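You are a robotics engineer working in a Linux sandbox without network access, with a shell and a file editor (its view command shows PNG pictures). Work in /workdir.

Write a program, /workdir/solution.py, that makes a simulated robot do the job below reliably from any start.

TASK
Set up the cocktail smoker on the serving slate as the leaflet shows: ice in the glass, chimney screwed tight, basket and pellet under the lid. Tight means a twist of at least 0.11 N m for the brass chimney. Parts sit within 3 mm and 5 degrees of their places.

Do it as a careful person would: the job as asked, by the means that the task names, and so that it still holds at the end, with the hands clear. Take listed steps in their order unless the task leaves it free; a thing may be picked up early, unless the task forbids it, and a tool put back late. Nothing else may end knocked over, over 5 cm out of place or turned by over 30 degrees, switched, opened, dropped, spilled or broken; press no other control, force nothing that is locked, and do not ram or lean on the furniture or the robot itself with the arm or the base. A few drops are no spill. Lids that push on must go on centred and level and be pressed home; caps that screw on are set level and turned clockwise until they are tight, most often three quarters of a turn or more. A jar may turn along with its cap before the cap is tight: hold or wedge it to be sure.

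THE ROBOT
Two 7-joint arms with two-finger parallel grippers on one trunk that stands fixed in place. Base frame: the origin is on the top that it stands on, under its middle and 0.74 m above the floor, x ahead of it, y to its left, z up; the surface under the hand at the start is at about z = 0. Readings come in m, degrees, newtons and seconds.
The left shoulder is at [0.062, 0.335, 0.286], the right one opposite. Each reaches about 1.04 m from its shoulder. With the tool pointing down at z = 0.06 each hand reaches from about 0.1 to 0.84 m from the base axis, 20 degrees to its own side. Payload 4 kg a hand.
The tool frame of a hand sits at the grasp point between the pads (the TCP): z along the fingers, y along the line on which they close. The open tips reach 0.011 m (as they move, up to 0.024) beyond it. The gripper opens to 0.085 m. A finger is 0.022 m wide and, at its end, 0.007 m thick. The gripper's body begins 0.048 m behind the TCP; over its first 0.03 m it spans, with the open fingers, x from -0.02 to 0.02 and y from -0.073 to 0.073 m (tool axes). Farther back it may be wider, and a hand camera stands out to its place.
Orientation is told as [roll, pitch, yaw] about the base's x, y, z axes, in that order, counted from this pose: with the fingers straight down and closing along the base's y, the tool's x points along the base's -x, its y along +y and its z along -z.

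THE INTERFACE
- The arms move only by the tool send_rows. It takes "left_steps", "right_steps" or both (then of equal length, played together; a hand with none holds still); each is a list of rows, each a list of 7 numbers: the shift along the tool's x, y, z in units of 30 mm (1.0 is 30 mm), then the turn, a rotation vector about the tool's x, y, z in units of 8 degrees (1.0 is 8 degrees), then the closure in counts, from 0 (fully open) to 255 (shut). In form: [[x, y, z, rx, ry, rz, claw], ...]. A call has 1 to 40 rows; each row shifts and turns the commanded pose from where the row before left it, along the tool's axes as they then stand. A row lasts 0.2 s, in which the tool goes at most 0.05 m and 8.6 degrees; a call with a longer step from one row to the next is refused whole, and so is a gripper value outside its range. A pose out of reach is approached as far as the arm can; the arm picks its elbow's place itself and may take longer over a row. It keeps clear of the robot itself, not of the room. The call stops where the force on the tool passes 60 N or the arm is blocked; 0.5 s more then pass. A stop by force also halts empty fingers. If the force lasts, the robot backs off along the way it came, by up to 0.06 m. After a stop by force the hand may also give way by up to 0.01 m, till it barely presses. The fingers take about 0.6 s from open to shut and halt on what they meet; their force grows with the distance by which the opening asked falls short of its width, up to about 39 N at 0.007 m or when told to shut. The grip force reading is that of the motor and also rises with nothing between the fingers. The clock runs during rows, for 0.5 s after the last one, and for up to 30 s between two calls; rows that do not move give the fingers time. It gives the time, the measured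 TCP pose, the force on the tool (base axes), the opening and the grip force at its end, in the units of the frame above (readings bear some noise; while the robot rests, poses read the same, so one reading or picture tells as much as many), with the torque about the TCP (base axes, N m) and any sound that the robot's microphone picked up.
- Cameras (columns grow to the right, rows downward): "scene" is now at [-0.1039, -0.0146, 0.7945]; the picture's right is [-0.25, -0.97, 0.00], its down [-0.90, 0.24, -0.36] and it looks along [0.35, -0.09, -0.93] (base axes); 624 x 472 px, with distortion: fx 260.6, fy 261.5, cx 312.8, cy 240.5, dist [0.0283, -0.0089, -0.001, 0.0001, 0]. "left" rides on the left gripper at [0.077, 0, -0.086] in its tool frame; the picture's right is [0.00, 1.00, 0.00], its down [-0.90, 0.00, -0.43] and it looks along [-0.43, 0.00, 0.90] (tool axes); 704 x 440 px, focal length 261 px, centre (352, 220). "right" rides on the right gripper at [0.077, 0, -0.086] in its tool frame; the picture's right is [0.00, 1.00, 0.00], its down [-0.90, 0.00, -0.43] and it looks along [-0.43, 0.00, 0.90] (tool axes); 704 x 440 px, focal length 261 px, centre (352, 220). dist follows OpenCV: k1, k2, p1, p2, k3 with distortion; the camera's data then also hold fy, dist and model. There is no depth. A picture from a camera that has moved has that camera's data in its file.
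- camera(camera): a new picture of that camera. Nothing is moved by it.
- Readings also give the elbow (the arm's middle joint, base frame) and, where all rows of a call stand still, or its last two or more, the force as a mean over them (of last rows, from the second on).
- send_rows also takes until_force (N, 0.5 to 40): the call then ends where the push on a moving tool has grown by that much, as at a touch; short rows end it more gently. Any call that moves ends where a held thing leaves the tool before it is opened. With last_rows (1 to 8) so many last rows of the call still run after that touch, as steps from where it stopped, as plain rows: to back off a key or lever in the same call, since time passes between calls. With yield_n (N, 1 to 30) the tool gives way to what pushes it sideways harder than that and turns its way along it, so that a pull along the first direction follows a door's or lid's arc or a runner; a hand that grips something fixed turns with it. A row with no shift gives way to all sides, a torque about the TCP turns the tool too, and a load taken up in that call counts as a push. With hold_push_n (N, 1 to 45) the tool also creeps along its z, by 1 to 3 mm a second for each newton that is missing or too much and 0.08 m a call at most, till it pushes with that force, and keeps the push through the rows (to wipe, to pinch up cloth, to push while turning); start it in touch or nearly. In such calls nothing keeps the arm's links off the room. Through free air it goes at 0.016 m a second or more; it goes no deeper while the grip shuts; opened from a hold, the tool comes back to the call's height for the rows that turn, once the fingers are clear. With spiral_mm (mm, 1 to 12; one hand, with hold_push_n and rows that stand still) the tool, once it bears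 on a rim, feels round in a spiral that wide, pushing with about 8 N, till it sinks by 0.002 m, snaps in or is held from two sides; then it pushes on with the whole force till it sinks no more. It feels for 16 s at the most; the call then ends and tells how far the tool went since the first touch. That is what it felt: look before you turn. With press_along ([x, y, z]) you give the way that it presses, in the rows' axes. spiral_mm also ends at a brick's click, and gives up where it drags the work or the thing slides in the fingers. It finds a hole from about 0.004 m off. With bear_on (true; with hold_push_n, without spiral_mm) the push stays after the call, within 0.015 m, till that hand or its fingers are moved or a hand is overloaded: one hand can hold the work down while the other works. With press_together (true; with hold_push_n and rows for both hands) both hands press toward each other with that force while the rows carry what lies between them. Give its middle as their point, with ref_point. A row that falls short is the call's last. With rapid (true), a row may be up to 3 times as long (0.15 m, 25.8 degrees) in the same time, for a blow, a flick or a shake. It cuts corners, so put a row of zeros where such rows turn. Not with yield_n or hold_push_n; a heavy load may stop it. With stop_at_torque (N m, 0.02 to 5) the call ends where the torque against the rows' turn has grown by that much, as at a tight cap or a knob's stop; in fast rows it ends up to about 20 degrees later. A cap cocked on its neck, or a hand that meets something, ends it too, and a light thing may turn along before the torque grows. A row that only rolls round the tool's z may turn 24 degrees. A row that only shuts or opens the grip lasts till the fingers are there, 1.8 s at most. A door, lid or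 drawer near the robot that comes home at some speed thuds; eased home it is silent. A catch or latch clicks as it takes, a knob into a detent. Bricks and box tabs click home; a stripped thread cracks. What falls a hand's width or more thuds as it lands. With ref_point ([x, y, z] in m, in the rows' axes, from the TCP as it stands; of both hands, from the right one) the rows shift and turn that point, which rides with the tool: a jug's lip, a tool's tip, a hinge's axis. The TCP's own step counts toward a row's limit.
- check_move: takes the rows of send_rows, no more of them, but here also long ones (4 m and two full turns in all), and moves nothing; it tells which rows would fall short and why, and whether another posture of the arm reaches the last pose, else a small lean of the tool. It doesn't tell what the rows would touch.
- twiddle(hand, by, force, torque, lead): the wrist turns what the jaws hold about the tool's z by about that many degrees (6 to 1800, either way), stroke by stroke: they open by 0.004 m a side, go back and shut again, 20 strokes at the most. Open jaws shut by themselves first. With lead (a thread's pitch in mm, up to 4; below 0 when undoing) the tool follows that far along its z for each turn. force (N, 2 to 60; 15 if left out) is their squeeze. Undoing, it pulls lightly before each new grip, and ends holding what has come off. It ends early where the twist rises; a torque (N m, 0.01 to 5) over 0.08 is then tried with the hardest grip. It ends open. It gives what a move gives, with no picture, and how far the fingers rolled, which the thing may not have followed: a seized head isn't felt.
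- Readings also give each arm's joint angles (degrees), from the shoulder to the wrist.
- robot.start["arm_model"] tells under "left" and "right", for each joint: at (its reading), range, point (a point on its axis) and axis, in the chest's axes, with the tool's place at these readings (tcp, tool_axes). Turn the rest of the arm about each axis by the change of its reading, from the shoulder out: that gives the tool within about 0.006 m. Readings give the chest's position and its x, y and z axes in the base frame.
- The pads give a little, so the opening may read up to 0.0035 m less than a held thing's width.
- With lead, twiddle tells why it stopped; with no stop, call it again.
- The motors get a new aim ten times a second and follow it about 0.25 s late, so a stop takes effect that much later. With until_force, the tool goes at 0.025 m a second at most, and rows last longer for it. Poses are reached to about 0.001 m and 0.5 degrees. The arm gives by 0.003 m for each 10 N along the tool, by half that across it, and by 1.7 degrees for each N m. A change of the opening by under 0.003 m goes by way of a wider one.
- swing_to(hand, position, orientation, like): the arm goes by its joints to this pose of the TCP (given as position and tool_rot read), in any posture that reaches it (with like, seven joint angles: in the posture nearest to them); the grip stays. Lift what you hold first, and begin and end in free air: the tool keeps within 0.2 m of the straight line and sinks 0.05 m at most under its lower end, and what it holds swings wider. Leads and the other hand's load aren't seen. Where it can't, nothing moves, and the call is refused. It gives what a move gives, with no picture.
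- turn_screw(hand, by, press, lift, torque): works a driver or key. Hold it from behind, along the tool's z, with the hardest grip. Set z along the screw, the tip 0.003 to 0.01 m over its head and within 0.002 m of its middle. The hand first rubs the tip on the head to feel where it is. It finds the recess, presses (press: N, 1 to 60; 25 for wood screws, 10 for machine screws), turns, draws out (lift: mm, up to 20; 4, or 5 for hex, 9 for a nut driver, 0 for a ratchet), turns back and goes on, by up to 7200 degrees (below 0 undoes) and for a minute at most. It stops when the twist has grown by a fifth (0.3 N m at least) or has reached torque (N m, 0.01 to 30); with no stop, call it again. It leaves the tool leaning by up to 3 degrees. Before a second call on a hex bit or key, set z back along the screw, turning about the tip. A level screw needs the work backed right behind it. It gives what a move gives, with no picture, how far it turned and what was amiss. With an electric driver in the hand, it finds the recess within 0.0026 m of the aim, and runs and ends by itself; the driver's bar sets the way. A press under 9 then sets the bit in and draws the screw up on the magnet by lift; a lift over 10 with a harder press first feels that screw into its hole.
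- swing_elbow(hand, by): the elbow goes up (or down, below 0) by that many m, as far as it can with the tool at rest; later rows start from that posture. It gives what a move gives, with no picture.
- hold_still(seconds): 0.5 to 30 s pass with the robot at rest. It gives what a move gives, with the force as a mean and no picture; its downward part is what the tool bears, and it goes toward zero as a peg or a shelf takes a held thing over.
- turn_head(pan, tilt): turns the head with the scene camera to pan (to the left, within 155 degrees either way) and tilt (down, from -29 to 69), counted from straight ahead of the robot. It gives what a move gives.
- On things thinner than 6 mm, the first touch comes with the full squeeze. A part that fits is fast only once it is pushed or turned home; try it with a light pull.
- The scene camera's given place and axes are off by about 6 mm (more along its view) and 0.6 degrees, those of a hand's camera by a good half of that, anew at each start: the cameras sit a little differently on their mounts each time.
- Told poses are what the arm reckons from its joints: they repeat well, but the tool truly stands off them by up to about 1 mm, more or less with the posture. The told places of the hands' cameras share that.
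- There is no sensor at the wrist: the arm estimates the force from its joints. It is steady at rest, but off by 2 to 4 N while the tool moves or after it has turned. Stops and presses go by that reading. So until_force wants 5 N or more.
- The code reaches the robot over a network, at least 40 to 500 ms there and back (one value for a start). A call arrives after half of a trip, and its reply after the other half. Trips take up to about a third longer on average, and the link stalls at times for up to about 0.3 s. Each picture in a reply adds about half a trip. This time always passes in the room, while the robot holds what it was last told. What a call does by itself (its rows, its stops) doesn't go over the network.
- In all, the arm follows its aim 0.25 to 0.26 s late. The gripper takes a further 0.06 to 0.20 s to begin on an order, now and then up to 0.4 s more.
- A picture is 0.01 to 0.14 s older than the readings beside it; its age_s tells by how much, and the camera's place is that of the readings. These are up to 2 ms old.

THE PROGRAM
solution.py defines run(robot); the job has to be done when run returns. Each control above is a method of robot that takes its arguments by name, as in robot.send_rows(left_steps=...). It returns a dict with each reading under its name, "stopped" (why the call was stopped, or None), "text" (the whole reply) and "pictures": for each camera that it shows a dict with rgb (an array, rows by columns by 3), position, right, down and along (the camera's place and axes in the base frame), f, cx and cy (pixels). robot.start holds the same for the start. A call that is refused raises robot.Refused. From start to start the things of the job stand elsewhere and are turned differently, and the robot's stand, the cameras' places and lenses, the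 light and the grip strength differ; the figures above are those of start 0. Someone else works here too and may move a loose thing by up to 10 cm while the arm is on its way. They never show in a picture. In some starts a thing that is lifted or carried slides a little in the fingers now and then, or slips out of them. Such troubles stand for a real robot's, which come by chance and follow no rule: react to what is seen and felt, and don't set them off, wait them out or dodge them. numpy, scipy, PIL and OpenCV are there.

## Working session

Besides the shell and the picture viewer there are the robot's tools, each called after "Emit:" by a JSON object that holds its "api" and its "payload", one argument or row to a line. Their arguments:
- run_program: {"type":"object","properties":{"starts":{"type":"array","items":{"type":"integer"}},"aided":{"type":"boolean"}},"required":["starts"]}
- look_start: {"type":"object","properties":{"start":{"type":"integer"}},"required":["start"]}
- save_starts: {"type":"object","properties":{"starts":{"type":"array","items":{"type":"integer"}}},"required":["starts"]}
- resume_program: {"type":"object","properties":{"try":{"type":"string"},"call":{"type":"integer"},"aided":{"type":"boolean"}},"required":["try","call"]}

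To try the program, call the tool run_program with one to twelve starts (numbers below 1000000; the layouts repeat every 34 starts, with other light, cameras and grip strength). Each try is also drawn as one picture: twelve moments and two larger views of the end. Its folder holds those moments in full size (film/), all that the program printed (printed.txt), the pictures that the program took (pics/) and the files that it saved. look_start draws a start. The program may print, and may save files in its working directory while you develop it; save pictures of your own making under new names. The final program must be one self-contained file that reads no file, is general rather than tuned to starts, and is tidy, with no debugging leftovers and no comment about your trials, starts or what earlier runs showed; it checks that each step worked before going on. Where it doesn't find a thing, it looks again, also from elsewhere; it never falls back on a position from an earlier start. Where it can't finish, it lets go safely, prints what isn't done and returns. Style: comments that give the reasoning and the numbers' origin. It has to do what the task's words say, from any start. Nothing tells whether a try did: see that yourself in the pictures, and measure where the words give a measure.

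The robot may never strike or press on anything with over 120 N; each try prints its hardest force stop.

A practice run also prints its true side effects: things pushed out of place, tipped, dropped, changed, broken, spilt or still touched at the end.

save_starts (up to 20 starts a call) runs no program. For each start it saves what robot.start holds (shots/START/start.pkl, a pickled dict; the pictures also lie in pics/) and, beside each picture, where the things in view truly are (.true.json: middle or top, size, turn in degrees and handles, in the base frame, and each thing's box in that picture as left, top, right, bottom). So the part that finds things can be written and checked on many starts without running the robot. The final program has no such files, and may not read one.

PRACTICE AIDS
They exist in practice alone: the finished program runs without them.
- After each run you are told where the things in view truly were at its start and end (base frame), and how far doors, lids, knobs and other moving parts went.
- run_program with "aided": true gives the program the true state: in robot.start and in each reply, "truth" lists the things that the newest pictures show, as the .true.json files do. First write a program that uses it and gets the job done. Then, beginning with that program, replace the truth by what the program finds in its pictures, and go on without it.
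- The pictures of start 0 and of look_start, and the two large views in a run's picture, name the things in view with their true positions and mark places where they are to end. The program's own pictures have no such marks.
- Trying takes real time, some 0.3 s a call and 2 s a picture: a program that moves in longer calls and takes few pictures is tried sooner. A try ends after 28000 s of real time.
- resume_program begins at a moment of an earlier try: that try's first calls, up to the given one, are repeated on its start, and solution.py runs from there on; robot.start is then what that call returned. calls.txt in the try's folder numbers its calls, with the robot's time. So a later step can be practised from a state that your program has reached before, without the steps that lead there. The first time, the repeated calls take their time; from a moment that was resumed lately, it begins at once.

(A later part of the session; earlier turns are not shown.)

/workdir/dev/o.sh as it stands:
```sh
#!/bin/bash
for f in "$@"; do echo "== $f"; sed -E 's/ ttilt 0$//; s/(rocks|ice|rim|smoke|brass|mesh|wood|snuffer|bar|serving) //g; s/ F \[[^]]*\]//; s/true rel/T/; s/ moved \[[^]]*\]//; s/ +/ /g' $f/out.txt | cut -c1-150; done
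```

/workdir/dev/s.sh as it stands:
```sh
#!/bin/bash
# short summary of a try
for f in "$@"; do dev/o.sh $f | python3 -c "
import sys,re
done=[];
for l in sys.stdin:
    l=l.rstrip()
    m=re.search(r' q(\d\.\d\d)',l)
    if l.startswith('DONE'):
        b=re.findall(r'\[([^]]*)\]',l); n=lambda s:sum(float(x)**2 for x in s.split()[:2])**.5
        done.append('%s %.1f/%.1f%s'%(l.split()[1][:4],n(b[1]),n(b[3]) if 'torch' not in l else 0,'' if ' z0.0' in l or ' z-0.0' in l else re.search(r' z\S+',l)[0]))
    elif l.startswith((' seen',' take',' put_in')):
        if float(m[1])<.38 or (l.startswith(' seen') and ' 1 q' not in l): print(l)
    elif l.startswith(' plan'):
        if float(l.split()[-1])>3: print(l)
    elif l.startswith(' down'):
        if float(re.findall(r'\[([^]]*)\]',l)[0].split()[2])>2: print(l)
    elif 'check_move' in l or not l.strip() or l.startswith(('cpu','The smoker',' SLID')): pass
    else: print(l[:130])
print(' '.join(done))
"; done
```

Emit:
{"api": "run_program", "payload": {
  "starts": [6801,6804,6806,6807,6808,6809,6812,6814,6815,6816],
  "aided": true
}}

```text
start 6801: the program ran to its end; ended at 891 s after 522 calls; force stops 0; side effects: none; picture: runs/043_start6801/film.png
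truly, at the start (base frame, m): serving slate middle [0.281, -0.063, 0.009], turned -69.0 degrees; rocks glass middle [0.217, 0.096, 0.042], turned 174.0 degrees; ice block middle [0.093, 0.057, 0.018], turned 172.0 degrees; rim seal middle [0.126, -0.024, 0.006], turned 99.0 degrees; smoke top middle [0.425, 0.045, 0.018], turned -90.0 degrees; mesh basket middle [0.189, -0.296, 0.012], turned 158.0 degrees; wood pellet middle [0.33, -0.236, 0.016], turned 71.0 degrees; snuffer lid middle [0.421, -0.15, 0.035], turned 125.0 degrees; bar torch middle [0.311, -0.317, 0.054], turned 145.0 degrees; brass chimney middle [0.147, -0.125, 0.014], turned 110.0 degrees; smoker leaflet middle [0.579, -0.075, 0.133], turned -90.0 degrees; ice dish middle [0.33, 0.105, 0.005], turned -90.0 degrees; thumb nut middle [0.34, 0.215, 0.01], turned -90.0 degrees; button plate middle [0.425, 0.28, 0.014], turned -90.0 degrees; thumb nut middle [0.285, 0.215, 0.01], turned -90.0 degrees; plate rest middle [0.425, 0.28, 0.006], turned -90.0 degrees
truly, at the end (base frame, m): serving slate middle [0.282, -0.063, 0.009], turned -69.0 degrees; rocks glass middle [0.273, -0.037, 0.05], turned 155.0 degrees; smoke top middle [0.272, -0.038, 0.106], turned -29.0 degrees; snuffer lid middle [0.271, -0.038, 0.159], turned 119.0 degrees; bar torch middle [0.312, -0.115, 0.062], turned 20.0 degrees; valve holder middle [0.32, 0.645, 0.009], turned -90.0 degrees
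The smoker is set up.
cpu 63 pics 91

start 6804: the program ran to its end; ended at 1036 s after 542 calls; force stops 0; side effects: none; picture: runs/043_start6804/film.png
truly, at the start (base frame, m): serving slate middle [0.31, -0.075, 0.009], turned -90.0 degrees; rocks glass middle [0.187, 0.156, 0.042], turned 180.0 degrees; ice block middle [0.18, -0.099, 0.018], turned -78.0 degrees; rim seal middle [0.201, -0.008, 0.006], turned -86.0 degrees; smoke top middle [0.425, 0.045, 0.018], turned -90.0 degrees; mesh basket middle [0.118, 0.057, 0.012], turned 167.0 degrees; wood pellet middle [0.106, -0.154, 0.016], turned 110.0 degrees; snuffer lid middle [0.412, -0.178, 0.035], turned -83.0 degrees; bar torch middle [0.331, -0.211, 0.054], turned 108.0 degrees; brass chimney middle [0.184, -0.185, 0.014], turned 64.0 degrees; ice dish middle [0.33, 0.105, 0.005], turned -90.0 degrees; smoker leaflet middle [0.579, -0.075, 0.133], turned -90.0 degrees; thumb nut middle [0.34, 0.215, 0.01], turned -90.0 degrees; thumb nut middle [0.285, 0.215, 0.01], turned -90.0 degrees; button plate middle [0.425, 0.28, 0.014], turned -90.0 degrees; plate rest middle [0.425, 0.28, 0.006], turned -90.0 degrees
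truly, at the end (base frame, m): serving slate middle [0.31, -0.075, 0.009], turned -90.0 degrees; rocks glass middle [0.312, -0.047, 0.05], turned 130.0 degrees; smoke top middle [0.31, -0.047, 0.106], turned -52.0 degrees; snuffer lid middle [0.31, -0.047, 0.159], turned -86.0 degrees; bar torch middle [0.32, -0.134, 0.062], turned 0.0 degrees; valve holder middle [0.32, 0.645, 0.009], turned -90.0 degrees
The smoker is set up.
cpu 63 pics 93

start 6806: the program ran to its end; ended at 929 s after 527 calls; force stops 0; side effects: none; picture: runs/043_start6806/film.png
truly, at the start (base frame, m): serving slate middle [0.349, -0.109, 0.009], turned 2.0 degrees; rocks glass middle [0.23, 0.12, 0.042], turned -12.0 degrees; ice block middle [0.21, -0.168, 0.018], turned 44.0 degrees; rim seal middle [0.189, 0.018, 0.006], turned -80.0 degrees; smoke top middle [0.425, 0.045, 0.018], turned -90.0 degrees; mesh basket middle [0.145, -0.299, 0.012], turned -86.0 degrees; wood pellet middle [0.319, -0.342, 0.016], turned -124.0 degrees; snuffer lid middle [0.089, -0.109, 0.035], turned -165.0 degrees; bar torch middle [0.304, -0.21, 0.054], turned 42.0 degrees; brass chimney middle [0.12, -0.228, 0.014], turned -44.0 degrees; smoker leaflet middle [0.579, -0.075, 0.133], turned -90.0 degrees; ice dish middle [0.33, 0.105, 0.005], turned -90.0 degrees; thumb nut middle [0.34, 0.215, 0.01], turned -90.0 degrees; thumb nut middle [0.285, 0.215, 0.01], turned -90.0 degrees; button plate middle [0.425, 0.28, 0.014], turned -90.0 degrees; plate rest middle [0.425, 0.28, 0.006], turned -90.0 degrees
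truly, at the end (base frame, m): serving slate middle [0.349, -0.11, 0.009], turned 2.0 degrees; rocks glass middle [0.322, -0.109, 0.05], turned -35.0 degrees; smoke top middle [0.32, -0.109, 0.106], turned 142.0 degrees; snuffer lid middle [0.321, -0.11, 0.159], turned -158.0 degrees; bar torch middle [0.406, -0.099, 0.062], turned 92.0 degrees; valve holder middle [0.32, 0.645, 0.009], turned -90.0 degrees
The smoker is set up.
cpu 64 pics 91

start 6807: the program ran to its end; ended at 1105 s after 606 calls; force stops 0; side effects: none; picture: runs/043_start6807/film.png
truly, at the start (base frame, m): serving slate middle [0.271, -0.063, 0.009], turned -86.0 degrees; rocks glass middle [0.202, 0.106, 0.042], turned -81.0 degrees; ice block middle [0.17, 0.011, 0.018], turned -7.0 degrees; rim seal middle [0.12, -0.173, 0.006], turned -174.0 degrees; smoke top middle [0.425, 0.045, 0.018], turned -90.0 degrees; mesh basket middle [0.313, -0.339, 0.012], turned 91.0 degrees; wood pellet middle [0.016, -0.151, 0.016], turned 43.0 degrees; snuffer lid middle [0.413, -0.292, 0.035], turned -60.0 degrees; bar torch middle [0.296, -0.212, 0.054], turned 70.0 degrees; brass chimney middle [0.171, 0.201, 0.014], turned -70.0 degrees; smoker leaflet middle [0.58, -0.063, 0.133], turned -90.0 degrees; ice dish middle [0.33, 0.105, 0.005], turned -90.0 degrees; thumb nut middle [0.34, 0.215, 0.01], turned -90.0 degrees; thumb nut middle [0.285, 0.215, 0.01], turned -90.0 degrees; button plate middle [0.425, 0.28, 0.014], turned -90.0 degrees; plate rest middle [0.425, 0.28, 0.006], turned -90.0 degrees
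truly, at the end (base frame, m): serving slate middle [0.271, -0.063, 0.009], turned -86.0 degrees; rocks glass middle [0.269, -0.033, 0.05], turned -98.0 degrees; smoke top middle [0.269, -0.033, 0.106], turned -11.0 degrees; snuffer lid middle [0.27, -0.033, 0.159], turned -3.0 degrees; bar torch middle [0.284, -0.12, 0.062], turned 4.0 degrees; valve holder middle [0.32, 0.645, 0.009], turned -90.0 degrees
brass chimney: stopped in row 9 (right hand): the held thing left the 
The smoker is set up.
cpu 87 pics 106

start 6808: the program ran to its end; ended at 1039 s after 527 calls; force stops 0; side effects: none; picture: runs/043_start6808/film.png
truly, at the start (base frame, m): serving slate middle [0.304, -0.11, 0.009], turned -93.0 degrees; rocks glass middle [0.085, 0.141, 0.042], turned 48.0 degrees; ice block middle [0.242, 0.043, 0.018], turned 155.0 degrees; rim seal middle [0.14, 0.027, 0.006], turned 120.0 degrees; smoke top middle [0.425, 0.045, 0.018], turned -90.0 degrees; mesh basket middle [0.267, -0.256, 0.012], turned -2.0 degrees; wood pellet middle [0.446, -0.237, 0.016], turned 48.0 degrees; snuffer lid middle [0.423, -0.142, 0.035], turned -110.0 degrees; bar torch middle [0.354, -0.279, 0.054], turned 103.0 degrees; brass chimney middle [0.194, -0.271, 0.014], turned 126.0 degrees; smoker leaflet middle [0.582, -0.083, 0.133], turned -90.0 degrees; ice dish middle [0.33, 0.105, 0.005], turned -90.0 degrees; thumb nut middle [0.34, 0.215, 0.01], turned -90.0 degrees; button plate middle [0.425, 0.28, 0.014], turned -90.0 degrees; plate rest middle [0.425, 0.28, 0.006], turned -90.0 degrees; thumb nut middle [0.285, 0.215, 0.01], turned -90.0 degrees
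truly, at the end (base frame, m): serving slate middle [0.304, -0.11, 0.009], turned -93.0 degrees; rocks glass middle [0.307, -0.083, 0.05], turned 14.0 degrees; smoke top middle [0.307, -0.082, 0.106], turned 148.0 degrees; snuffer lid middle [0.306, -0.083, 0.159], turned -119.0 degrees; bar torch middle [0.311, -0.169, 0.062], turned -3.0 degrees; valve holder middle [0.32, 0.645, 0.009], turned -90.0 degrees
The smoker is set up.
cpu 64 pics 91

start 6809: the program ran to its end; ended at 1123 s after 580 calls; force stops 0; side effects: none; picture: runs/043_start6809/film.png
truly, at the start (base frame, m): serving slate middle [0.317, -0.107, 0.009], turned -88.0 degrees; rocks glass middle [0.202, 0.138, 0.042], turned 76.0 degrees; ice block middle [0.393, 0.15, 0.018], turned 157.0 degrees; rim seal middle [0.202, -0.154, 0.006], turned 171.0 degrees; smoke top middle [0.425, 0.045, 0.018], turned -90.0 degrees; mesh basket middle [0.415, -0.054, 0.012], turned -40.0 degrees; wood pellet middle [0.2, -0.223, 0.016], turned 61.0 degrees; snuffer lid middle [0.198, -0.015, 0.035], turned -29.0 degrees; bar torch middle [0.304, -0.364, 0.054], turned 109.0 degrees; brass chimney middle [0.417, -0.126, 0.014], turned -11.0 degrees; smoker leaflet middle [0.579, -0.075, 0.133], turned -90.0 degrees; ice dish middle [0.33, 0.105, 0.005], turned -90.0 degrees; button plate middle [0.425, 0.28, 0.014], turned -90.0 degrees; thumb nut middle [0.34, 0.215, 0.01], turned -90.0 degrees; plate rest middle [0.425, 0.28, 0.006], turned -90.0 degrees
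truly, at the end (base frame, m): serving slate middle [0.317, -0.107, 0.009], turned -88.0 degrees; rocks glass middle [0.317, -0.079, 0.05], turned 54.0 degrees; smoke top middle [0.316, -0.08, 0.106], turned -21.0 degrees; snuffer lid middle [0.315, -0.079, 0.159], turned -2.0 degrees; bar torch middle [0.327, -0.164, 0.062], turned 2.0 degrees; valve holder middle [0.32, 0.645, 0.009], turned -90.0 degrees
bar torch: stopped in row 13 (left hand): the held thing left the tool
The smoker is set up.
cpu 90 pics 106

start 6812: the program ran to its end; ended at 1139 s after 582 calls; force stops 0; side effects: none; picture: runs/043_start6812/film.png
truly, at the start (base frame, m): serving slate middle [0.36, -0.175, 0.009], turned -90.0 degrees; rocks glass middle [0.126, -0.08, 0.042], turned -7.0 degrees; ice block middle [0.214, 0.024, 0.018], turned 11.0 degrees; rim seal middle [0.229, -0.123, 0.006], turned -80.0 degrees; smoke top middle [0.475, -0.055, 0.018], turned -90.0 degrees; mesh basket middle [0.291, -0.346, 0.012], turned 113.0 degrees; wood pellet middle [0.224, -0.232, 0.016], turned -125.0 degrees; snuffer lid middle [0.478, -0.242, 0.035], turned -176.0 degrees; bar torch middle [0.379, -0.419, 0.054], turned -15.0 degrees; brass chimney middle [0.17, -0.312, 0.014], turned -143.0 degrees; smoker leaflet middle [0.629, -0.175, 0.133], turned -90.0 degrees; ice dish middle [0.38, 0.005, 0.005], turned -90.0 degrees; thumb nut middle [0.39, 0.115, 0.01], turned -90.0 degrees; button plate middle [0.475, 0.18, 0.014], turned -90.0 degrees; plate rest middle [0.475, 0.18, 0.006], turned -90.0 degrees; thumb nut middle [0.335, 0.115, 0.01], turned -90.0 degrees
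truly, at the end (base frame, m): serving slate middle [0.36, -0.176, 0.009], turned -90.0 degrees; rocks glass middle [0.362, -0.148, 0.05], turned 1.0 degrees; smoke top middle [0.36, -0.148, 0.106], turned 145.0 degrees; snuffer lid middle [0.36, -0.148, 0.159], turned 56.0 degrees; bar torch middle [0.369, -0.235, 0.062], turned 0.0 degrees
The smoker is set up.
cpu 63 pics 93

start 6814: the program ran to its end; ended at 955 s after 560 calls; force stops 0; side effects: none; picture: runs/043_start6814/film.png
truly, at the start (base frame, m): serving slate middle [0.295, -0.056, 0.009], turned -95.0 degrees; rocks glass middle [0.158, 0.053, 0.042], turned 57.0 degrees; ice block middle [0.247, 0.086, 0.018], turned -92.0 degrees; rim seal middle [0.226, -0.228, 0.006], turned 147.0 degrees; smoke top middle [0.425, 0.045, 0.018], turned -90.0 degrees; mesh basket middle [0.38, -0.26, 0.012], turned -3.0 degrees; wood pellet middle [0.198, -0.066, 0.016], turned 79.0 degrees; snuffer lid middle [0.425, -0.159, 0.035], turned -101.0 degrees; bar torch middle [0.333, -0.32, 0.054], turned -152.0 degrees; brass chimney middle [0.133, -0.078, 0.014], turned 165.0 degrees; smoker leaflet middle [0.579, -0.075, 0.133], turned -90.0 degrees; ice dish middle [0.33, 0.105, 0.005], turned -90.0 degrees; button plate middle [0.425, 0.28, 0.014], turned -90.0 degrees; thumb nut middle [0.34, 0.215, 0.01], turned -90.0 degrees; plate rest middle [0.425, 0.28, 0.006], turned -90.0 degrees; thumb nut middle [0.285, 0.215, 0.01], turned -90.0 degrees
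truly, at the end (base frame, m): serving slate middle [0.296, -0.056, 0.009], turned -96.0 degrees; rocks glass middle [0.3, -0.027, 0.05], turned 29.0 degrees; smoke top middle [0.299, -0.028, 0.106], turned -39.0 degrees; mesh basket middle [0.298, -0.028, 0.14], turned -70.0 degrees; wood pellet middle [0.298, -0.028, 0.147], turned 62.0 degrees; snuffer lid middle [0.299, -0.028, 0.159], turned -116.0 degrees; bar torch middle [0.299, -0.115, 0.062], turned -4.0 degrees; brass chimney middle [0.299, -0.028, 0.128], turned -120.0 degrees; valve holder middle [0.32, 0.645, 0.009], turned -90.0 degrees
wood pellet: the wood pellet is not where it was; looking again
The smoker is set up.
cpu 72 pics 101

start 6815: the program ran to its end; ended at 1089 s after 569 calls; force stops 0; side effects: none; picture: runs/043_start6815/film.png
truly, at the start (base frame, m): serving slate middle [0.307, -0.089, 0.009], turned -92.0 degrees; rocks glass middle [0.147, -0.097, 0.042], turned 106.0 degrees; ice block middle [0.399, -0.025, 0.018], turned 75.0 degrees; rim seal middle [0.094, -0.223, 0.006], turned 21.0 degrees; smoke top middle [0.185, 0.151, 0.018], turned -142.0 degrees; mesh basket middle [0.268, -0.24, 0.012], turned 148.0 degrees; wood pellet middle [0.225, -0.148, 0.016], turned -102.0 degrees; snuffer lid middle [0.193, -0.302, 0.035], turned 105.0 degrees; bar torch middle [0.102, 0.021, 0.054], turned 119.0 degrees; brass chimney middle [0.2, -0.001, 0.014], turned -111.0 degrees; button plate middle [0.425, 0.28, 0.014], turned -90.0 degrees; plate rest middle [0.425, 0.28, 0.006], turned -90.0 degrees; thumb nut middle [0.34, 0.215, 0.01], turned -90.0 degrees; smoker leaflet middle [0.562, -0.054, 0.133], turned -88.0 degrees; soda gun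 leaflet middle [0.579, 0.43, 0.133], turned -90.0 degrees; ice dish middle [0.33, 0.105, 0.005], turned -90.0 degrees
truly, at the end (base frame, m): serving slate middle [0.308, -0.089, 0.009], turned -92.0 degrees; rocks glass middle [0.309, -0.06, 0.05], turned 121.0 degrees; smoke top middle [0.309, -0.061, 0.106], turned 148.0 degrees; snuffer lid middle [0.309, -0.061, 0.159], turned 58.0 degrees; bar torch middle [0.314, -0.147, 0.062], turned -3.0 degrees; valve holder middle [0.32, 0.645, 0.009], turned -90.0 degrees
The smoker is set up.
cpu 67 pics 95

start 6816: the program ran to its end; ended at 981 s after 563 calls; force stops 0; side effects: none; picture: runs/043_start6816/film.png
truly, at the start (base frame, m): serving slate middle [0.283, -0.149, 0.009], turned -94.0 degrees; rocks glass middle [0.18, 0.103, 0.042], turned -89.0 degrees; ice block middle [0.421, -0.09, 0.018], turned -151.0 degrees; rim seal middle [0.143, -0.012, 0.006], turned -122.0 degrees; smoke top middle [0.425, 0.045, 0.018], turned -90.0 degrees; mesh basket middle [0.156, -0.306, 0.012], turned 43.0 degrees; wood pellet middle [0.389, -0.243, 0.016], turned 0.0 degrees; snuffer lid middle [0.151, -0.211, 0.035], turned -97.0 degrees; bar torch middle [0.431, -0.317, 0.054], turned 94.0 degrees; brass chimney middle [0.116, -0.143, 0.014], turned -90.0 degrees; smoker leaflet middle [0.579, -0.075, 0.133], turned -90.0 degrees; ice dish middle [0.33, 0.105, 0.005], turned -90.0 degrees; thumb nut middle [0.34, 0.215, 0.01], turned -90.0 degrees; thumb nut middle [0.285, 0.215, 0.01], turned -90.0 degrees; button plate middle [0.425, 0.28, 0.014], turned -90.0 degrees; plate rest middle [0.425, 0.28, 0.006], turned -90.0 degrees
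truly, at the end (base frame, m): serving slate middle [0.284, -0.149, 0.009], turned -94.0 degrees; rocks glass middle [0.287, -0.121, 0.05], turned -139.0 degrees; smoke top middle [0.286, -0.122, 0.106], turned -26.0 degrees; snuffer lid middle [0.287, -0.122, 0.159], turned -150.0 degrees; bar torch middle [0.288, -0.208, 0.062], turned -2.0 degrees; valve holder middle [0.32, 0.645, 0.009], turned -90.0 degrees
The smoker is set up.
cpu 61 pics 93
```

```bash
cd /workdir; dev/s.sh runs/043*; dev/o.sh runs/043_start6807 | sed -n '/DONE top/,/DONE chim/p' | cut -c1-120
```

```text
== runs/043_start6801
 take block v25 q0.30 err[-1.4 0.5 0.3] y-2.1
 twists [0.35 0.08 0.25] g 27.9
glas 1.3/1.3 bloc 1.0/1.3 seal 1.0/2.0 top 1.0/2.2 chim 0.0/1.1 bask 0.0/1.1 pell 0.0/1.1 lid 1.0/1.5 torc 1.3/0.0
== runs/043_start6804
 twists [0.01 0.05 0.31 0.32] g 36.4
glas 1.0/1.0 bloc 1.0/0.0 seal 1.4/2.2 top 0.0/2.2 chim 0.0/0.0 bask 1.0/1.0 pell 0.0/1.0 lid 0.0/0.0 torc 1.6/0.0
== runs/043_start6806
 chart block q0.35 [209.3 -170.3 0.1] tilt 0 err[-0.7 -2.3 0.1] y-0.3
 down [0.5 0.0 2.5] T[-0.0 1.0] z0.0
 seen block r v23 1 q0.32 [207.6 -169.2 0.1] tilt 0.0 err[-2.4 -1.2 0.1] y-0.1
 down [0.7 0.1 7.6] T[1.0 1.0] z4.0
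 twists [ 0.38 -0.01 0.16] g 42.1
 down [-0.3 -0.4 12.1] T[0.0 -1.0] z12.0
glas 1.4/1.4 bloc 1.0/1.0 seal 1.0/1.0 top 1.0/1.0 chim 0.0/1.0 bask 0.0/2.2 pell 0.0/2.0 lid 1.4/1.0 torc 0.7/0.0
== runs/043_start6807
 take block v25 q0.32 err[-0.1 1.5 -0.1] y0.7
 take chimney v49 q0.36 err[-0.1 0.7 -0.2]
 #257 send_rows ['stopped in row 9 (right hand): the held thing left the tool; the commanded pose is now the measured ']
chimney: stopped in row 9 (right hand): the held thing left the tool; the commanded pose is now the measured one; looking again
 chart chimney q0.44 [149.8 178.0 18.4] tilt 90 miderr[0.4 1.0 -0.5] ttilt 90
 seen chimney l v60 51 q0.41 [149.3 177.2 17.3] tilt 89.4 miderr[-0.2 0.8 -1.5] ttilt 90
 seen chimney r v64 51 q0.47 [249.4 120.0 -0.2] tilt 0.8 err[0.4 1.0 -0.2]
 twists [0.37 0.22 0.36] g 22.8
 seen torch r v104 43 q0.38 [274.4 -118.3 7.9] tilt 0.7 err[-0.8 2.4 -0.1] y0.0
glas 1.1/1.1 bloc 1.0/1.5 seal 0.0/1.1 top 1.0/0.1 chim 0.0/1.1 bask 1.0/2.3 pell 0.0/1.5 lid 1.0/2.3 torc 0.3/0.0
== runs/043_start6808
 seen block r v31 1 q0.36 [305.4 -81.3 22.0] tilt 0.0 err[-0.6 0.7 0.0] y0.4
 seen block r v31 7 q0.36 [305.4 -81.3 22.0] tilt 0.0 err[-0.6 0.7 0.0] y0.4
 down [0.1 0.0 6.2] T[1.0 1.0] z4.0
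 twists [0.18 0.26 0.12] g 25.3
glas 0.5/0.5 bloc 0.0/0.5 seal 0.0/0.5 top 0.0/0.5 chim 0.0/1.5 bask 1.0/0.5 pell 0.0/1.1 lid 1.4/1.1 torc 1.3/0.0
== runs/043_start6809
 twists [0.25 0.15 0.11] g 34.9
 #508 send_rows ['stopped in row 13 (left hand): the held thing left the tool; the commanded pose is now the measured ']
torch: stopped in row 13 (left hand): the held thing left the tool; the commanded pose is now the measured one; looking again
 chart torch q0.62 [322.4 -331.3 0.1] tilt 0 err[-0.8 -0.6 0.1] y0.4
 seen torch r v98 97 q0.62 [321.8 -331.4 0.4] tilt 0.0 err[-1.4 -0.6 0.4] y-1.4
 down [0.3 0.4 2.3] T[-0.8 0.7] z0.0
glas 1.0/1.0 bloc 1.4/2.2 seal 1.0/2.0 top 0.0/1.0 chim 0.0/1.0 bask 1.0/0.0 pell 0.0/0.0 lid 1.4/1.0 torc 1.1/0.0
== runs/043_start6812
 twists [ 0.27 0.18 0.11 -0.01 -0.1 -0.02 0.09 0.09] g 27.6
 twists [0.06 0.32 0.32] g 27.0
glas 1.0/1.0 bloc 1.4/1.0 seal 0.0/1.0 top 1.0/1.4 chim 0.0/0.0 bask 0.0/0.0 pell 1.0/1.0 lid 0.0/0.0 torc 1.0/0.0
== runs/043_start6814
 take block v25 q0.30 err[0.1 1.2 -0.1] y0.4
 twists [0.2 0.19 0.26] g 41.9
pellet: the pellet is not where it was; looking again
 chart pellet q0.67 [176.3 5.4 -0.1] tilt 0 err[1.3 0.4 -0.1]
 down [0.3 -0.1 8.1] T[0.3 -0.4] z8.0
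glas 1.6/1.6 bloc 1.0/1.9 seal 1.0/1.9 top 0.0/1.9 chim 0.0/0.8 bask 0.0/0.9 pell 0.0/0.9 lid 1.0/0.2 torc 0.8/0.0
== runs/043_start6815
 twists [0.12 0.23 0.21] g 40.9
 plan left [120. -30.] [ -2. -30.] cost 10.1
glas 1.4/1.4 bloc 0.0/1.4 seal 0.0/1.4 top 0.0/1.4 chim 0.0/0.0 bask 1.0/1.0 pell 1.0/0.0 lid 0.0/0.0 torc 0.9/0.0
== runs/043_start6816
 twists [0.25 0.22 0.22] g 22.1
glas 1.5/1.5 bloc 1.4/2.0 seal 1.0/2.3 top 1.0/2.9 chim 0.0/0.9 bask 0.0/0.9 pell 1.0/1.3 lid 1.0/1.3 torc 1.1/0.0
DONE top off [0.1 -0.7 -0.3] T[0.0 -1.0] z0.0 axis [0.7 0.3] [-0.0 0.1] t 427.9 #230
 seen chimney l v47 1 q0.49 [171.1 199.9 0.0] tilt 0.1 err[0.1 -1.1 0.0]
 plan right [141. 0.] [229. 0.] cost 0.4
 take chimney v49 q0.36 err[-0.1 0.7 -0.2]
 #257 send_rows ['stopped in row 9 (right hand): the held thing left the tool; the commanded pose is now the measured ']
chimney: stopped in row 9 (right hand): the held thing left the tool; the commanded pose is now the measured one; lookin
 chart chimney q0.44 [149.8 178.0 18.4] tilt 90 miderr[0.4 1.0 -0.5] ttilt 90
 seen chimney l v60 1 q0.38 [149.3 176.8 18.4] tilt 90.1 miderr[-0.2 0.3 -0.6] ttilt 90
 seen chimney l v60 51 q0.41 [149.3 177.2 17.3] tilt 89.4 miderr[-0.2 0.8 -1.5] ttilt 90
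 plan right [370. -24.] [180. 65.] cost 2.3
 take chimney v62 q0.41 miderr[1.6 1.7 -1.1] ttilt 90
 seen chimney r v64 1 q0.42 [249.6 120.0 -1.0] tilt 1.3 err[0.6 1.0 -1.0]
 seen chimney r v64 51 q0.47 [249.4 120.0 -0.2] tilt 0.8 err[0.4 1.0 -0.2]
 plan right [203. 0.] [229. 0.] cost 0.1
 take chimney v66 q0.47 err[0.4 1.0 -0.1]
 put_in top v69 q0.68 err[0.6 1.5 -0.0]
 down [-0.3 -0.2 0.2] T[0.0 0.0] z5.0
 seen chimney r v70 1 q0.52 [269.9 -33.8 118.6] tilt 0.3 err[-0.1 1.2 -0.4]
 twists [0.37 0.22 0.36] g 22.8
 seen chimney r v72 1 q0.51 [269.0 -32.4 114.0] tilt 0.5 err[-0.0 0.6 -0.0]
DONE chimney off [-0.3 -0.4 -4.5] T[0.0 0.0] z0.0 axis [-0.2 1.0] [-0.0 1.1] t 808.8 #424
```

```bash
cd /workdir; ls; wc -l src/*.py; awk 'length>120 {print FILENAME": "FNR}' src/*.py; cat build.sh
```

```text
build.sh
dev
pics
runs
shots
solution.py
src
start0
   87 src/a_head.py
  193 src/b_parts.py
  199 src/c_find.py
  147 src/c_sight.py
  201 src/d_arm.py
  191 src/e_room.py
  481 src/f_job.py
 1499 total
src/f_job.py: 174
#!/bin/bash
cd /workdir
cat src/a_head.py src/b_parts.py src/c_sight.py src/c_find.py src/d_arm.py src/e_room.py src/f_job.py "$@" > solution.py
python -c "import ast;ast.parse(open('/workdir/solution.py').read())"
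```

```bash
cd /workdir; cat src/a_head.py src/b_parts.py
```

```text
"""Sets up the cocktail smoker on its serving slate, in the order of the leaflet.

The hands' cameras survey the table and calibrate themselves on the parts. Each part is then
looked at closely, carried low, centred on what bears it and lowered till it is felt to sit.
Lengths are in metres, angles in degrees and forces in newtons, unless said otherwise.
"""
from contextlib import suppress
from itertools import combinations, islice, product

import cv2
import numpy as np
from scipy import ndimage
from scipy.linalg import block_diag
from scipy.spatial.transform import Rotation

UP = np.array([0.0, 0.0, 1.0])


class Setback(Exception):
    """A step went wrong in a way that another attempt may mend."""


class Cornered(Setback):
    """No grip that would do for the step can be reached."""


def wrap(angle, period=360.0):
    return (angle + period / 2) % period - period / 2


def bearing(vector):
    return np.degrees(np.arctan2(vector[1], vector[0]))


def unit(vectors):
    return vectors / np.maximum(np.linalg.norm(vectors, axis=-1, keepdims=True), 1e-9)


def turn(axes, angles):
    return Rotation.from_euler(axes, angles, degrees=True).as_matrix()


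def frame(origin, axes=np.eye(3)):
    result = np.eye(4)
    result[:3, :3], result[:3, 3] = axes, origin
    return result


def standing(x, y, z=0.0, yaw=0.0):
    return frame([x, y, z], turn("z", yaw))


def carry(place, points):
    """Points of a frame, told in the frame that it is given in."""
    return np.asarray(points) @ place[:3, :3].T + place[:3, 3]


def carry_edges(place, edges):
    return np.hstack([carry(place, edges[:, :3]), edges[:, 3:] @ place[:3, :3].T])


def carry_balls(place, balls):
    return np.column_stack([carry(place, balls[:, :3]), balls[:, 3]])


def nudged(place, step):
    """The frame after a small step [shift, rotation vector] about its own origin."""
    return frame(place[:3, 3] + step[:3], Rotation.from_rotvec(step[3:]).as_matrix() @ place[:3, :3])


def step_between(place, other):
    spin = Rotation.from_matrix(other[:3, :3] @ place[:3, :3].T).as_rotvec()
    return np.concatenate([other[:3, 3] - place[:3, 3], spin])


def tilt(place):
    return np.degrees(np.arccos(np.clip(place[2, 2], -1, 1)))


def lean(place, yaw):
    """How far a frame's z leans toward the yaw."""
    axis = turn("z", -yaw) @ place[:3, 2]
    return np.degrees(np.arctan2(axis[0], axis[2]))


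def thinned(rows, count):
    return rows[np.unique(np.linspace(0, len(rows) - 1, count).astype(int))]


# ---------------------------------------------------------------------------------------------
# The parts. A part's frame is at the middle of its foot with z along its axis. Sizes (in mm)
# and colours are measured on the kit itself.
# ---------------------------------------------------------------------------------------------

def circle(radius, height, x=0.0):
    """Rows of [point, tangent] round a level circle, about 3 mm apart."""
    angles = np.linspace(0, 2 * np.pi, max(20, int(radius / 0.0005)), endpoint=False)
    out = np.column_stack([np.cos(angles), np.sin(angles), 0 * angles])
    return np.hstack([radius * out + [x, 0, height], np.cross(UP, out)])


def line(start, end):
    """Rows of [point, tangent] along a line, about 3 mm apart."""
    span = np.subtract(end, start)
    count = int(np.linalg.norm(span) / 0.003)
    points = start + (np.arange(count)[:, None] + 1) / (count + 1) * span
    return np.hstack([points, np.tile(unit(span), (count, 1))])


class Turned:
    """A solid of revolution, from the corners (radius, height) of its half section."""

    def __init__(self, colour, *corners, shown=None, place=np.eye(4)):
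        self.colour, self.place, self.inverse = colour, place, np.linalg.inv(place)
        self.corners = np.array(corners) / 1000
        self.sides = list(zip(self.corners, np.roll(self.corners, -1, axis=0)))
        rings = self.corners if shown is None else self.corners[list(shown)]
        self.creases = np.vstack([circle(r, z) for r, z in rings if r])
        # The section in cells of 0.25 mm, a cell thinner so that the solid hides no own edge.
        section = cv2.fillPoly(np.zeros((480, 200), np.uint8), [np.int32(self.corners * 4000 + [0, 2])], 1)
        self.section = cv2.erode(section, np.ones((3, 3))).astype(bool)
        middles = np.vstack([line([r0, 0, z0], [r1, 0, z1])[::2] for (r0, z0), (r1, z1) in self.sides if r0 + r1])
        self.skin = carry(place, np.vstack([circle(r, z)[::3, :3] for r, _, z in middles[:, :3]]))
        self.bounds = carry(place, np.vstack([circle(r, z)[:, :3] for r, z in self.corners if r]))

    def holds(self, points):
        x, y, z = np.moveaxis(carry(self.inverse, points) * 4000, -1, 0)
        return self.section[np.clip(z + 2.5, 0, 479).astype(int), np.minimum(np.hypot(x, y) + 0.5, 199).astype(int)]

    def distance(self, points):
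        x, y, z = carry(self.inverse, points).T
        from_corners = np.column_stack([np.hypot(x, y), z])[:, None] - self.corners
        spans = np.roll(self.corners, -1, axis=0) - self.corners
        shares = np.clip(np.sum(from_corners * spans, axis=2) / np.sum(spans ** 2, axis=1), 0, 1)
        gaps = np.linalg.norm(from_corners - shares[..., None] * spans, axis=2)
        return gaps.min(axis=1) * ~self.holds(points)

    def edges(self, eye):
        """The creases, and the lines along which the curved sides turn away from the eye."""
        eye = carry(self.inverse, eye)
        rows = [self.creases]
        for (r0, z0), (r1, z1) in self.sides:
            if z1 - z0 < 0.004:
                continue
            grazing = (r0 + (r1 - r0) * (eye[2] - z0) / (z1 - z0)) / max(np.hypot(*eye[:2]), 1e-6)
            if abs(grazing) < 1:
                for angle in np.arctan2(eye[1], eye[0]) + np.arccos(grazing) * np.array([1, -1]):
                    out = np.array([np.cos(angle), np.sin(angle), 0])
                    rows.append(line(r0 * out + z0 * UP, r1 * out + z1 * UP))
        return carry_edges(self.place, np.vstack(rows))


class Block:
    """A box, with the mouths of any recesses as further edges."""

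    def __init__(self, colour, size, mouths=(), rounding=0.0):
        self.colour, self.middle = colour, UP * size / 2000
        self.half = (np.array(size) / 2 - rounding) / 1000
        corners = [self.middle + signs * self.half for signs in product((-1, 1), repeat=3)]
        sides = [line(a, b) for a, b in combinations(corners, 2) if np.sum(a != b) == 1]
        self.creases = np.vstack([*sides, *mouths])
        self.rounding = rounding / 1000
        spread = np.linspace(-0.85, 0.85, 7)
        self.skin = self.middle + np.array(list(product(spread, spread, [1]))) * size / 2000
        self.bounds = self.middle + (np.vstack(sides)[:, :3] - self.middle) * (1 + self.rounding / self.half)

    def holds(self, points):
        return np.all(np.abs(points - self.middle) < self.half + 0.7 * self.rounding - 0.0003, axis=-1)

    def distance(self, points):
        beyond = np.maximum(np.abs(points - self.middle) - self.half, 0)
        return np.linalg.norm(beyond, axis=1) - self.rounding

    def edges(self, eye):
        if not self.rounding:
            return self.creases
        # A rounded edge shows only where it is the outline, and there at its tangent ray.
        points, tangents = np.hsplit(self.creases, 2)
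        corner = unit((points - self.middle) * (1 - np.abs(tangents)))
        out = unit(np.cross(eye - points, tangents))
        lean = np.sum(out * corner, axis=1, keepdims=True)
        return np.hstack([points + self.rounding * np.sign(lean) * out, tangents])[np.abs(lean[:, 0]) > 0.7]


class Part:
    """grip: the height of the fingertips on it, and its width there.
    waist: the height of the pads' middles and its width there, for standing it up.
    rim, seat: over the table, the height of what it must pass, and of its foot once it is in.
    period: the turn after which it looks the same again, 0 if it is round.
    tumbles: the tilts at which it can lie after a fall."""

    def __init__(self, name, *solids, grip=(0, 0), waist=(0, 0), rim=0, seat=0, period=0, tumbles=()):
        self.name, self.solids, self.period, self.tumbles = name, solids, period, tumbles
        self.grip, self.waist, (self.rim, self.seat) = np.array([grip, waist, (rim, seat)]) / 1000
        self.points = np.vstack([np.vstack([solid.skin, solid.bounds]) for solid in solids])
        self.height = self.points[:, 2].max()
        self.radius = np.hypot(*self.points[:, :2].T).max()
        self.middle = UP * self.height / 2
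        self.reach = np.linalg.norm(self.points - self.middle, axis=1).max()
        self.clear = solids[0].colour is CLEAR

    def gaps(self, place, balls):
        """Between it and the balls [x, y, z, radius]; exact only where they are near."""
        gaps = np.linalg.norm(balls[:, :3] - carry(place, self.middle), axis=1) - self.reach
        near = gaps - balls[:, 3] < 0.03
        if near.any():
            local = carry(np.linalg.inv(place), balls[near, :3])
            gaps[near] = np.min([solid.distance(local) for solid in self.solids], axis=0)
        return gaps - balls[:, 3]

    def hides(self, place, points, eye):
        """Which of the points it hides from the eye."""
        inverse = np.linalg.inv(place)
        points, eye = carry(inverse, points), carry(inverse, eye)
        rays = unit(eye - points)
        abreast = np.maximum(np.sum((self.middle - points) * rays, axis=1), 0)
        hidden = np.linalg.norm(points + abreast[:, None] * rays - self.middle, axis=1) < self.reach
        if hidden.any():
            steps = np.maximum(abreast[hidden, None] - self.reach, 0) + np.arange(0.001, 2 * self.reach, 0.002)
            passed = points[hidden, None] + steps[..., None] * rays[hidden, None]
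            hidden[hidden] = np.any([solid.holds(passed).any(axis=1) for solid in self.solids], axis=0)
        return hidden


# Ranges of brightness, redness and yellowness, as View.tones tells them.
STONE = ((-0.7, -0.15), (0.09, 0.16), (0.06, 0.14))
RED = ((-0.9, 0.1), (0.6, 1.3), (-0.05, 0.3))
OAK = ((-0.7, 0.25), (0.32, 0.52), (0.28, 0.55))
BROWN = ((-0.7, 0.1), (0.3, 0.55), (0.2, 0.55))
WALNUT = ((-1.1, -0.25), (0.2, 0.42), (0.07, 0.25))
BRASS = ((-1.0, 0.6), (0.12, 0.55), (0.52, 1.5))
BLACK = ((-2.5, -0.55), (-0.04, 0.13), (-0.05, 0.1))
STEEL = ((-0.8, 1.0), (0.05, 0.2), (0.03, 0.16))
MIRRORED = ((-0.9, -0.3), (-0.05, 0.05), (-0.04, 0.04))    # the table, in steep faces of steel
CLEAR = ((-0.5, 1.0), (-0.03, 0.2), (-0.03, 0.16))
WHITE = ((0.25, 1.2), (0.09, 0.22), (0.06, 0.2))
TABLE = ((-0.9, 0.4), (-0.04, 0.045), (-0.04, 0.04))
GLASS_RECESS, TORCH_RECESS = -0.028, 0.058    # along the slate, from its middle
SLATE = Part("serving slate",
             Block(STONE, (179.6, 104.6, 18),
                   mouths=(circle(0.033, 0.018, GLASS_RECESS), circle(0.0175, 0.018, TORCH_RECESS))),
             period=360)
DISH = Part("ice dish", Turned(WHITE, (0, 0), (31, 0), (35.5, 10), (33, 10), (29, 4), (0, 4), shown=(1, 2)))
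GLASS = Part("rocks glass",
             Turned(CLEAR, (0, 0), (32, 0), (33.5, 83), (32, 84.5), (30.5, 83), (27.8, 14), (0, 14)),
             grip=(60, 66.5), waist=(45, 65.5), rim=18, seat=8, tumbles=(89, 180))
ICE = Part("ice block", Block(CLEAR, (36, 36, 36), rounding=4), grip=(27, 36), rim=92, seat=22, period=90)
SEAL = Part("rim seal",
            Turned(RED, (25.5, 0), (30, 0), (30, 7), (34.5, 7), (34.5, 11), (25.5, 10.5)),
            grip=(5, 68.5), waist=(-10, 60), rim=92, seat=85, tumbles=(180,))
TOP = Part("smoke top",
           Turned(OAK, (12.5, 0), (24.5, 0), (24.5, 9), (44, 9), (44, 17), (40, 20), (25.4, 20),
                  (25.4, 35.5), (12.5, 35.5), shown=(0, 1, 2, 3, 4, 6, 7, 8)),
           grip=(24, 51), waist=(-8.5, 49), rim=96, seat=88, tumbles=(180,))
CHIMNEY = Part("brass chimney",
               Turned(BRASS, (7.5, 0), (11.5, 0), (11.5, 10), (18.4, 10), (18.4, 27.5), (15, 27.5),
                      (15, 14), (7.5, 14)),
               grip=(15, 37.5), waist=(18, 37.5), rim=124, seat=114, tumbles=(52, 90, 180))
BASKET = Part("mesh basket",
              Turned(STEEL, (0, 0), (13.5, 0), (13.7, 24), (12.1, 24), (12, 3), (0, 3)),
              grip=(17, 27), waist=(17.5, 27), rim=142, seat=128, tumbles=(90, 180))
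PELLET = Part("wood pellet",
              Turned(BROWN, (0, 0), (8.5, 0), (9.8, 2), (9.8, 31.3), (0, 31.3)),
              grip=(24.5, 20), waist=(18, 20), rim=152, seat=131, tumbles=(90,))
LID = Part("snuffer lid",
           Turned(WALNUT, (21, 0), (25.5, 0), (25.5, 38), (21, 47), (7, 47), (7, 55), (11, 58), (11, 67),
                  (8, 70), (0, 70), (0, 42), (21, 42)),
           grip=(55, 22), waist=(20, 51), rim=163, seat=124, tumbles=(90, 117))
TORCH = Part("bar torch",
             Turned(BLACK, (0, 0), (16, 0), (16, 75.5), (12, 80.5), (0, 80.5), shown=(1, 2)),
             Turned(STEEL, (0, 80.5), (12.7, 80.5), (12.7, 103.4), (11, 106), (0, 106), shown=(2,)),
             Turned(BRASS, (0, 12), (6, 12), (6, 23.2), (7, 23.2), (7, 34), (0, 34), shown=(3, 4),
                    place=frame([0, 0, 0.098], turn("y", 90))),
             grip=(87, 26), waist=(48, 33), rim=18, seat=8, period=360, tumbles=(79, 90))
# The leaflet's steps: each part, and the one that it is centred on.
STEPS = {GLASS: SLATE, ICE: GLASS, SEAL: GLASS, TOP: SEAL, CHIMNEY: TOP, BASKET: CHIMNEY,
         PELLET: BASKET, LID: TOP, TORCH: SLATE}
RECESSES = {GLASS: GLASS_RECESS, TORCH: TORCH_RECESS}
THREAD = 0.0045    # by so much the chimney stands over its seat till it is screwed home
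FLOORS = {DISH: 0.004, SLATE: 0.018}    # what a loose part may stand on, besides the table
```

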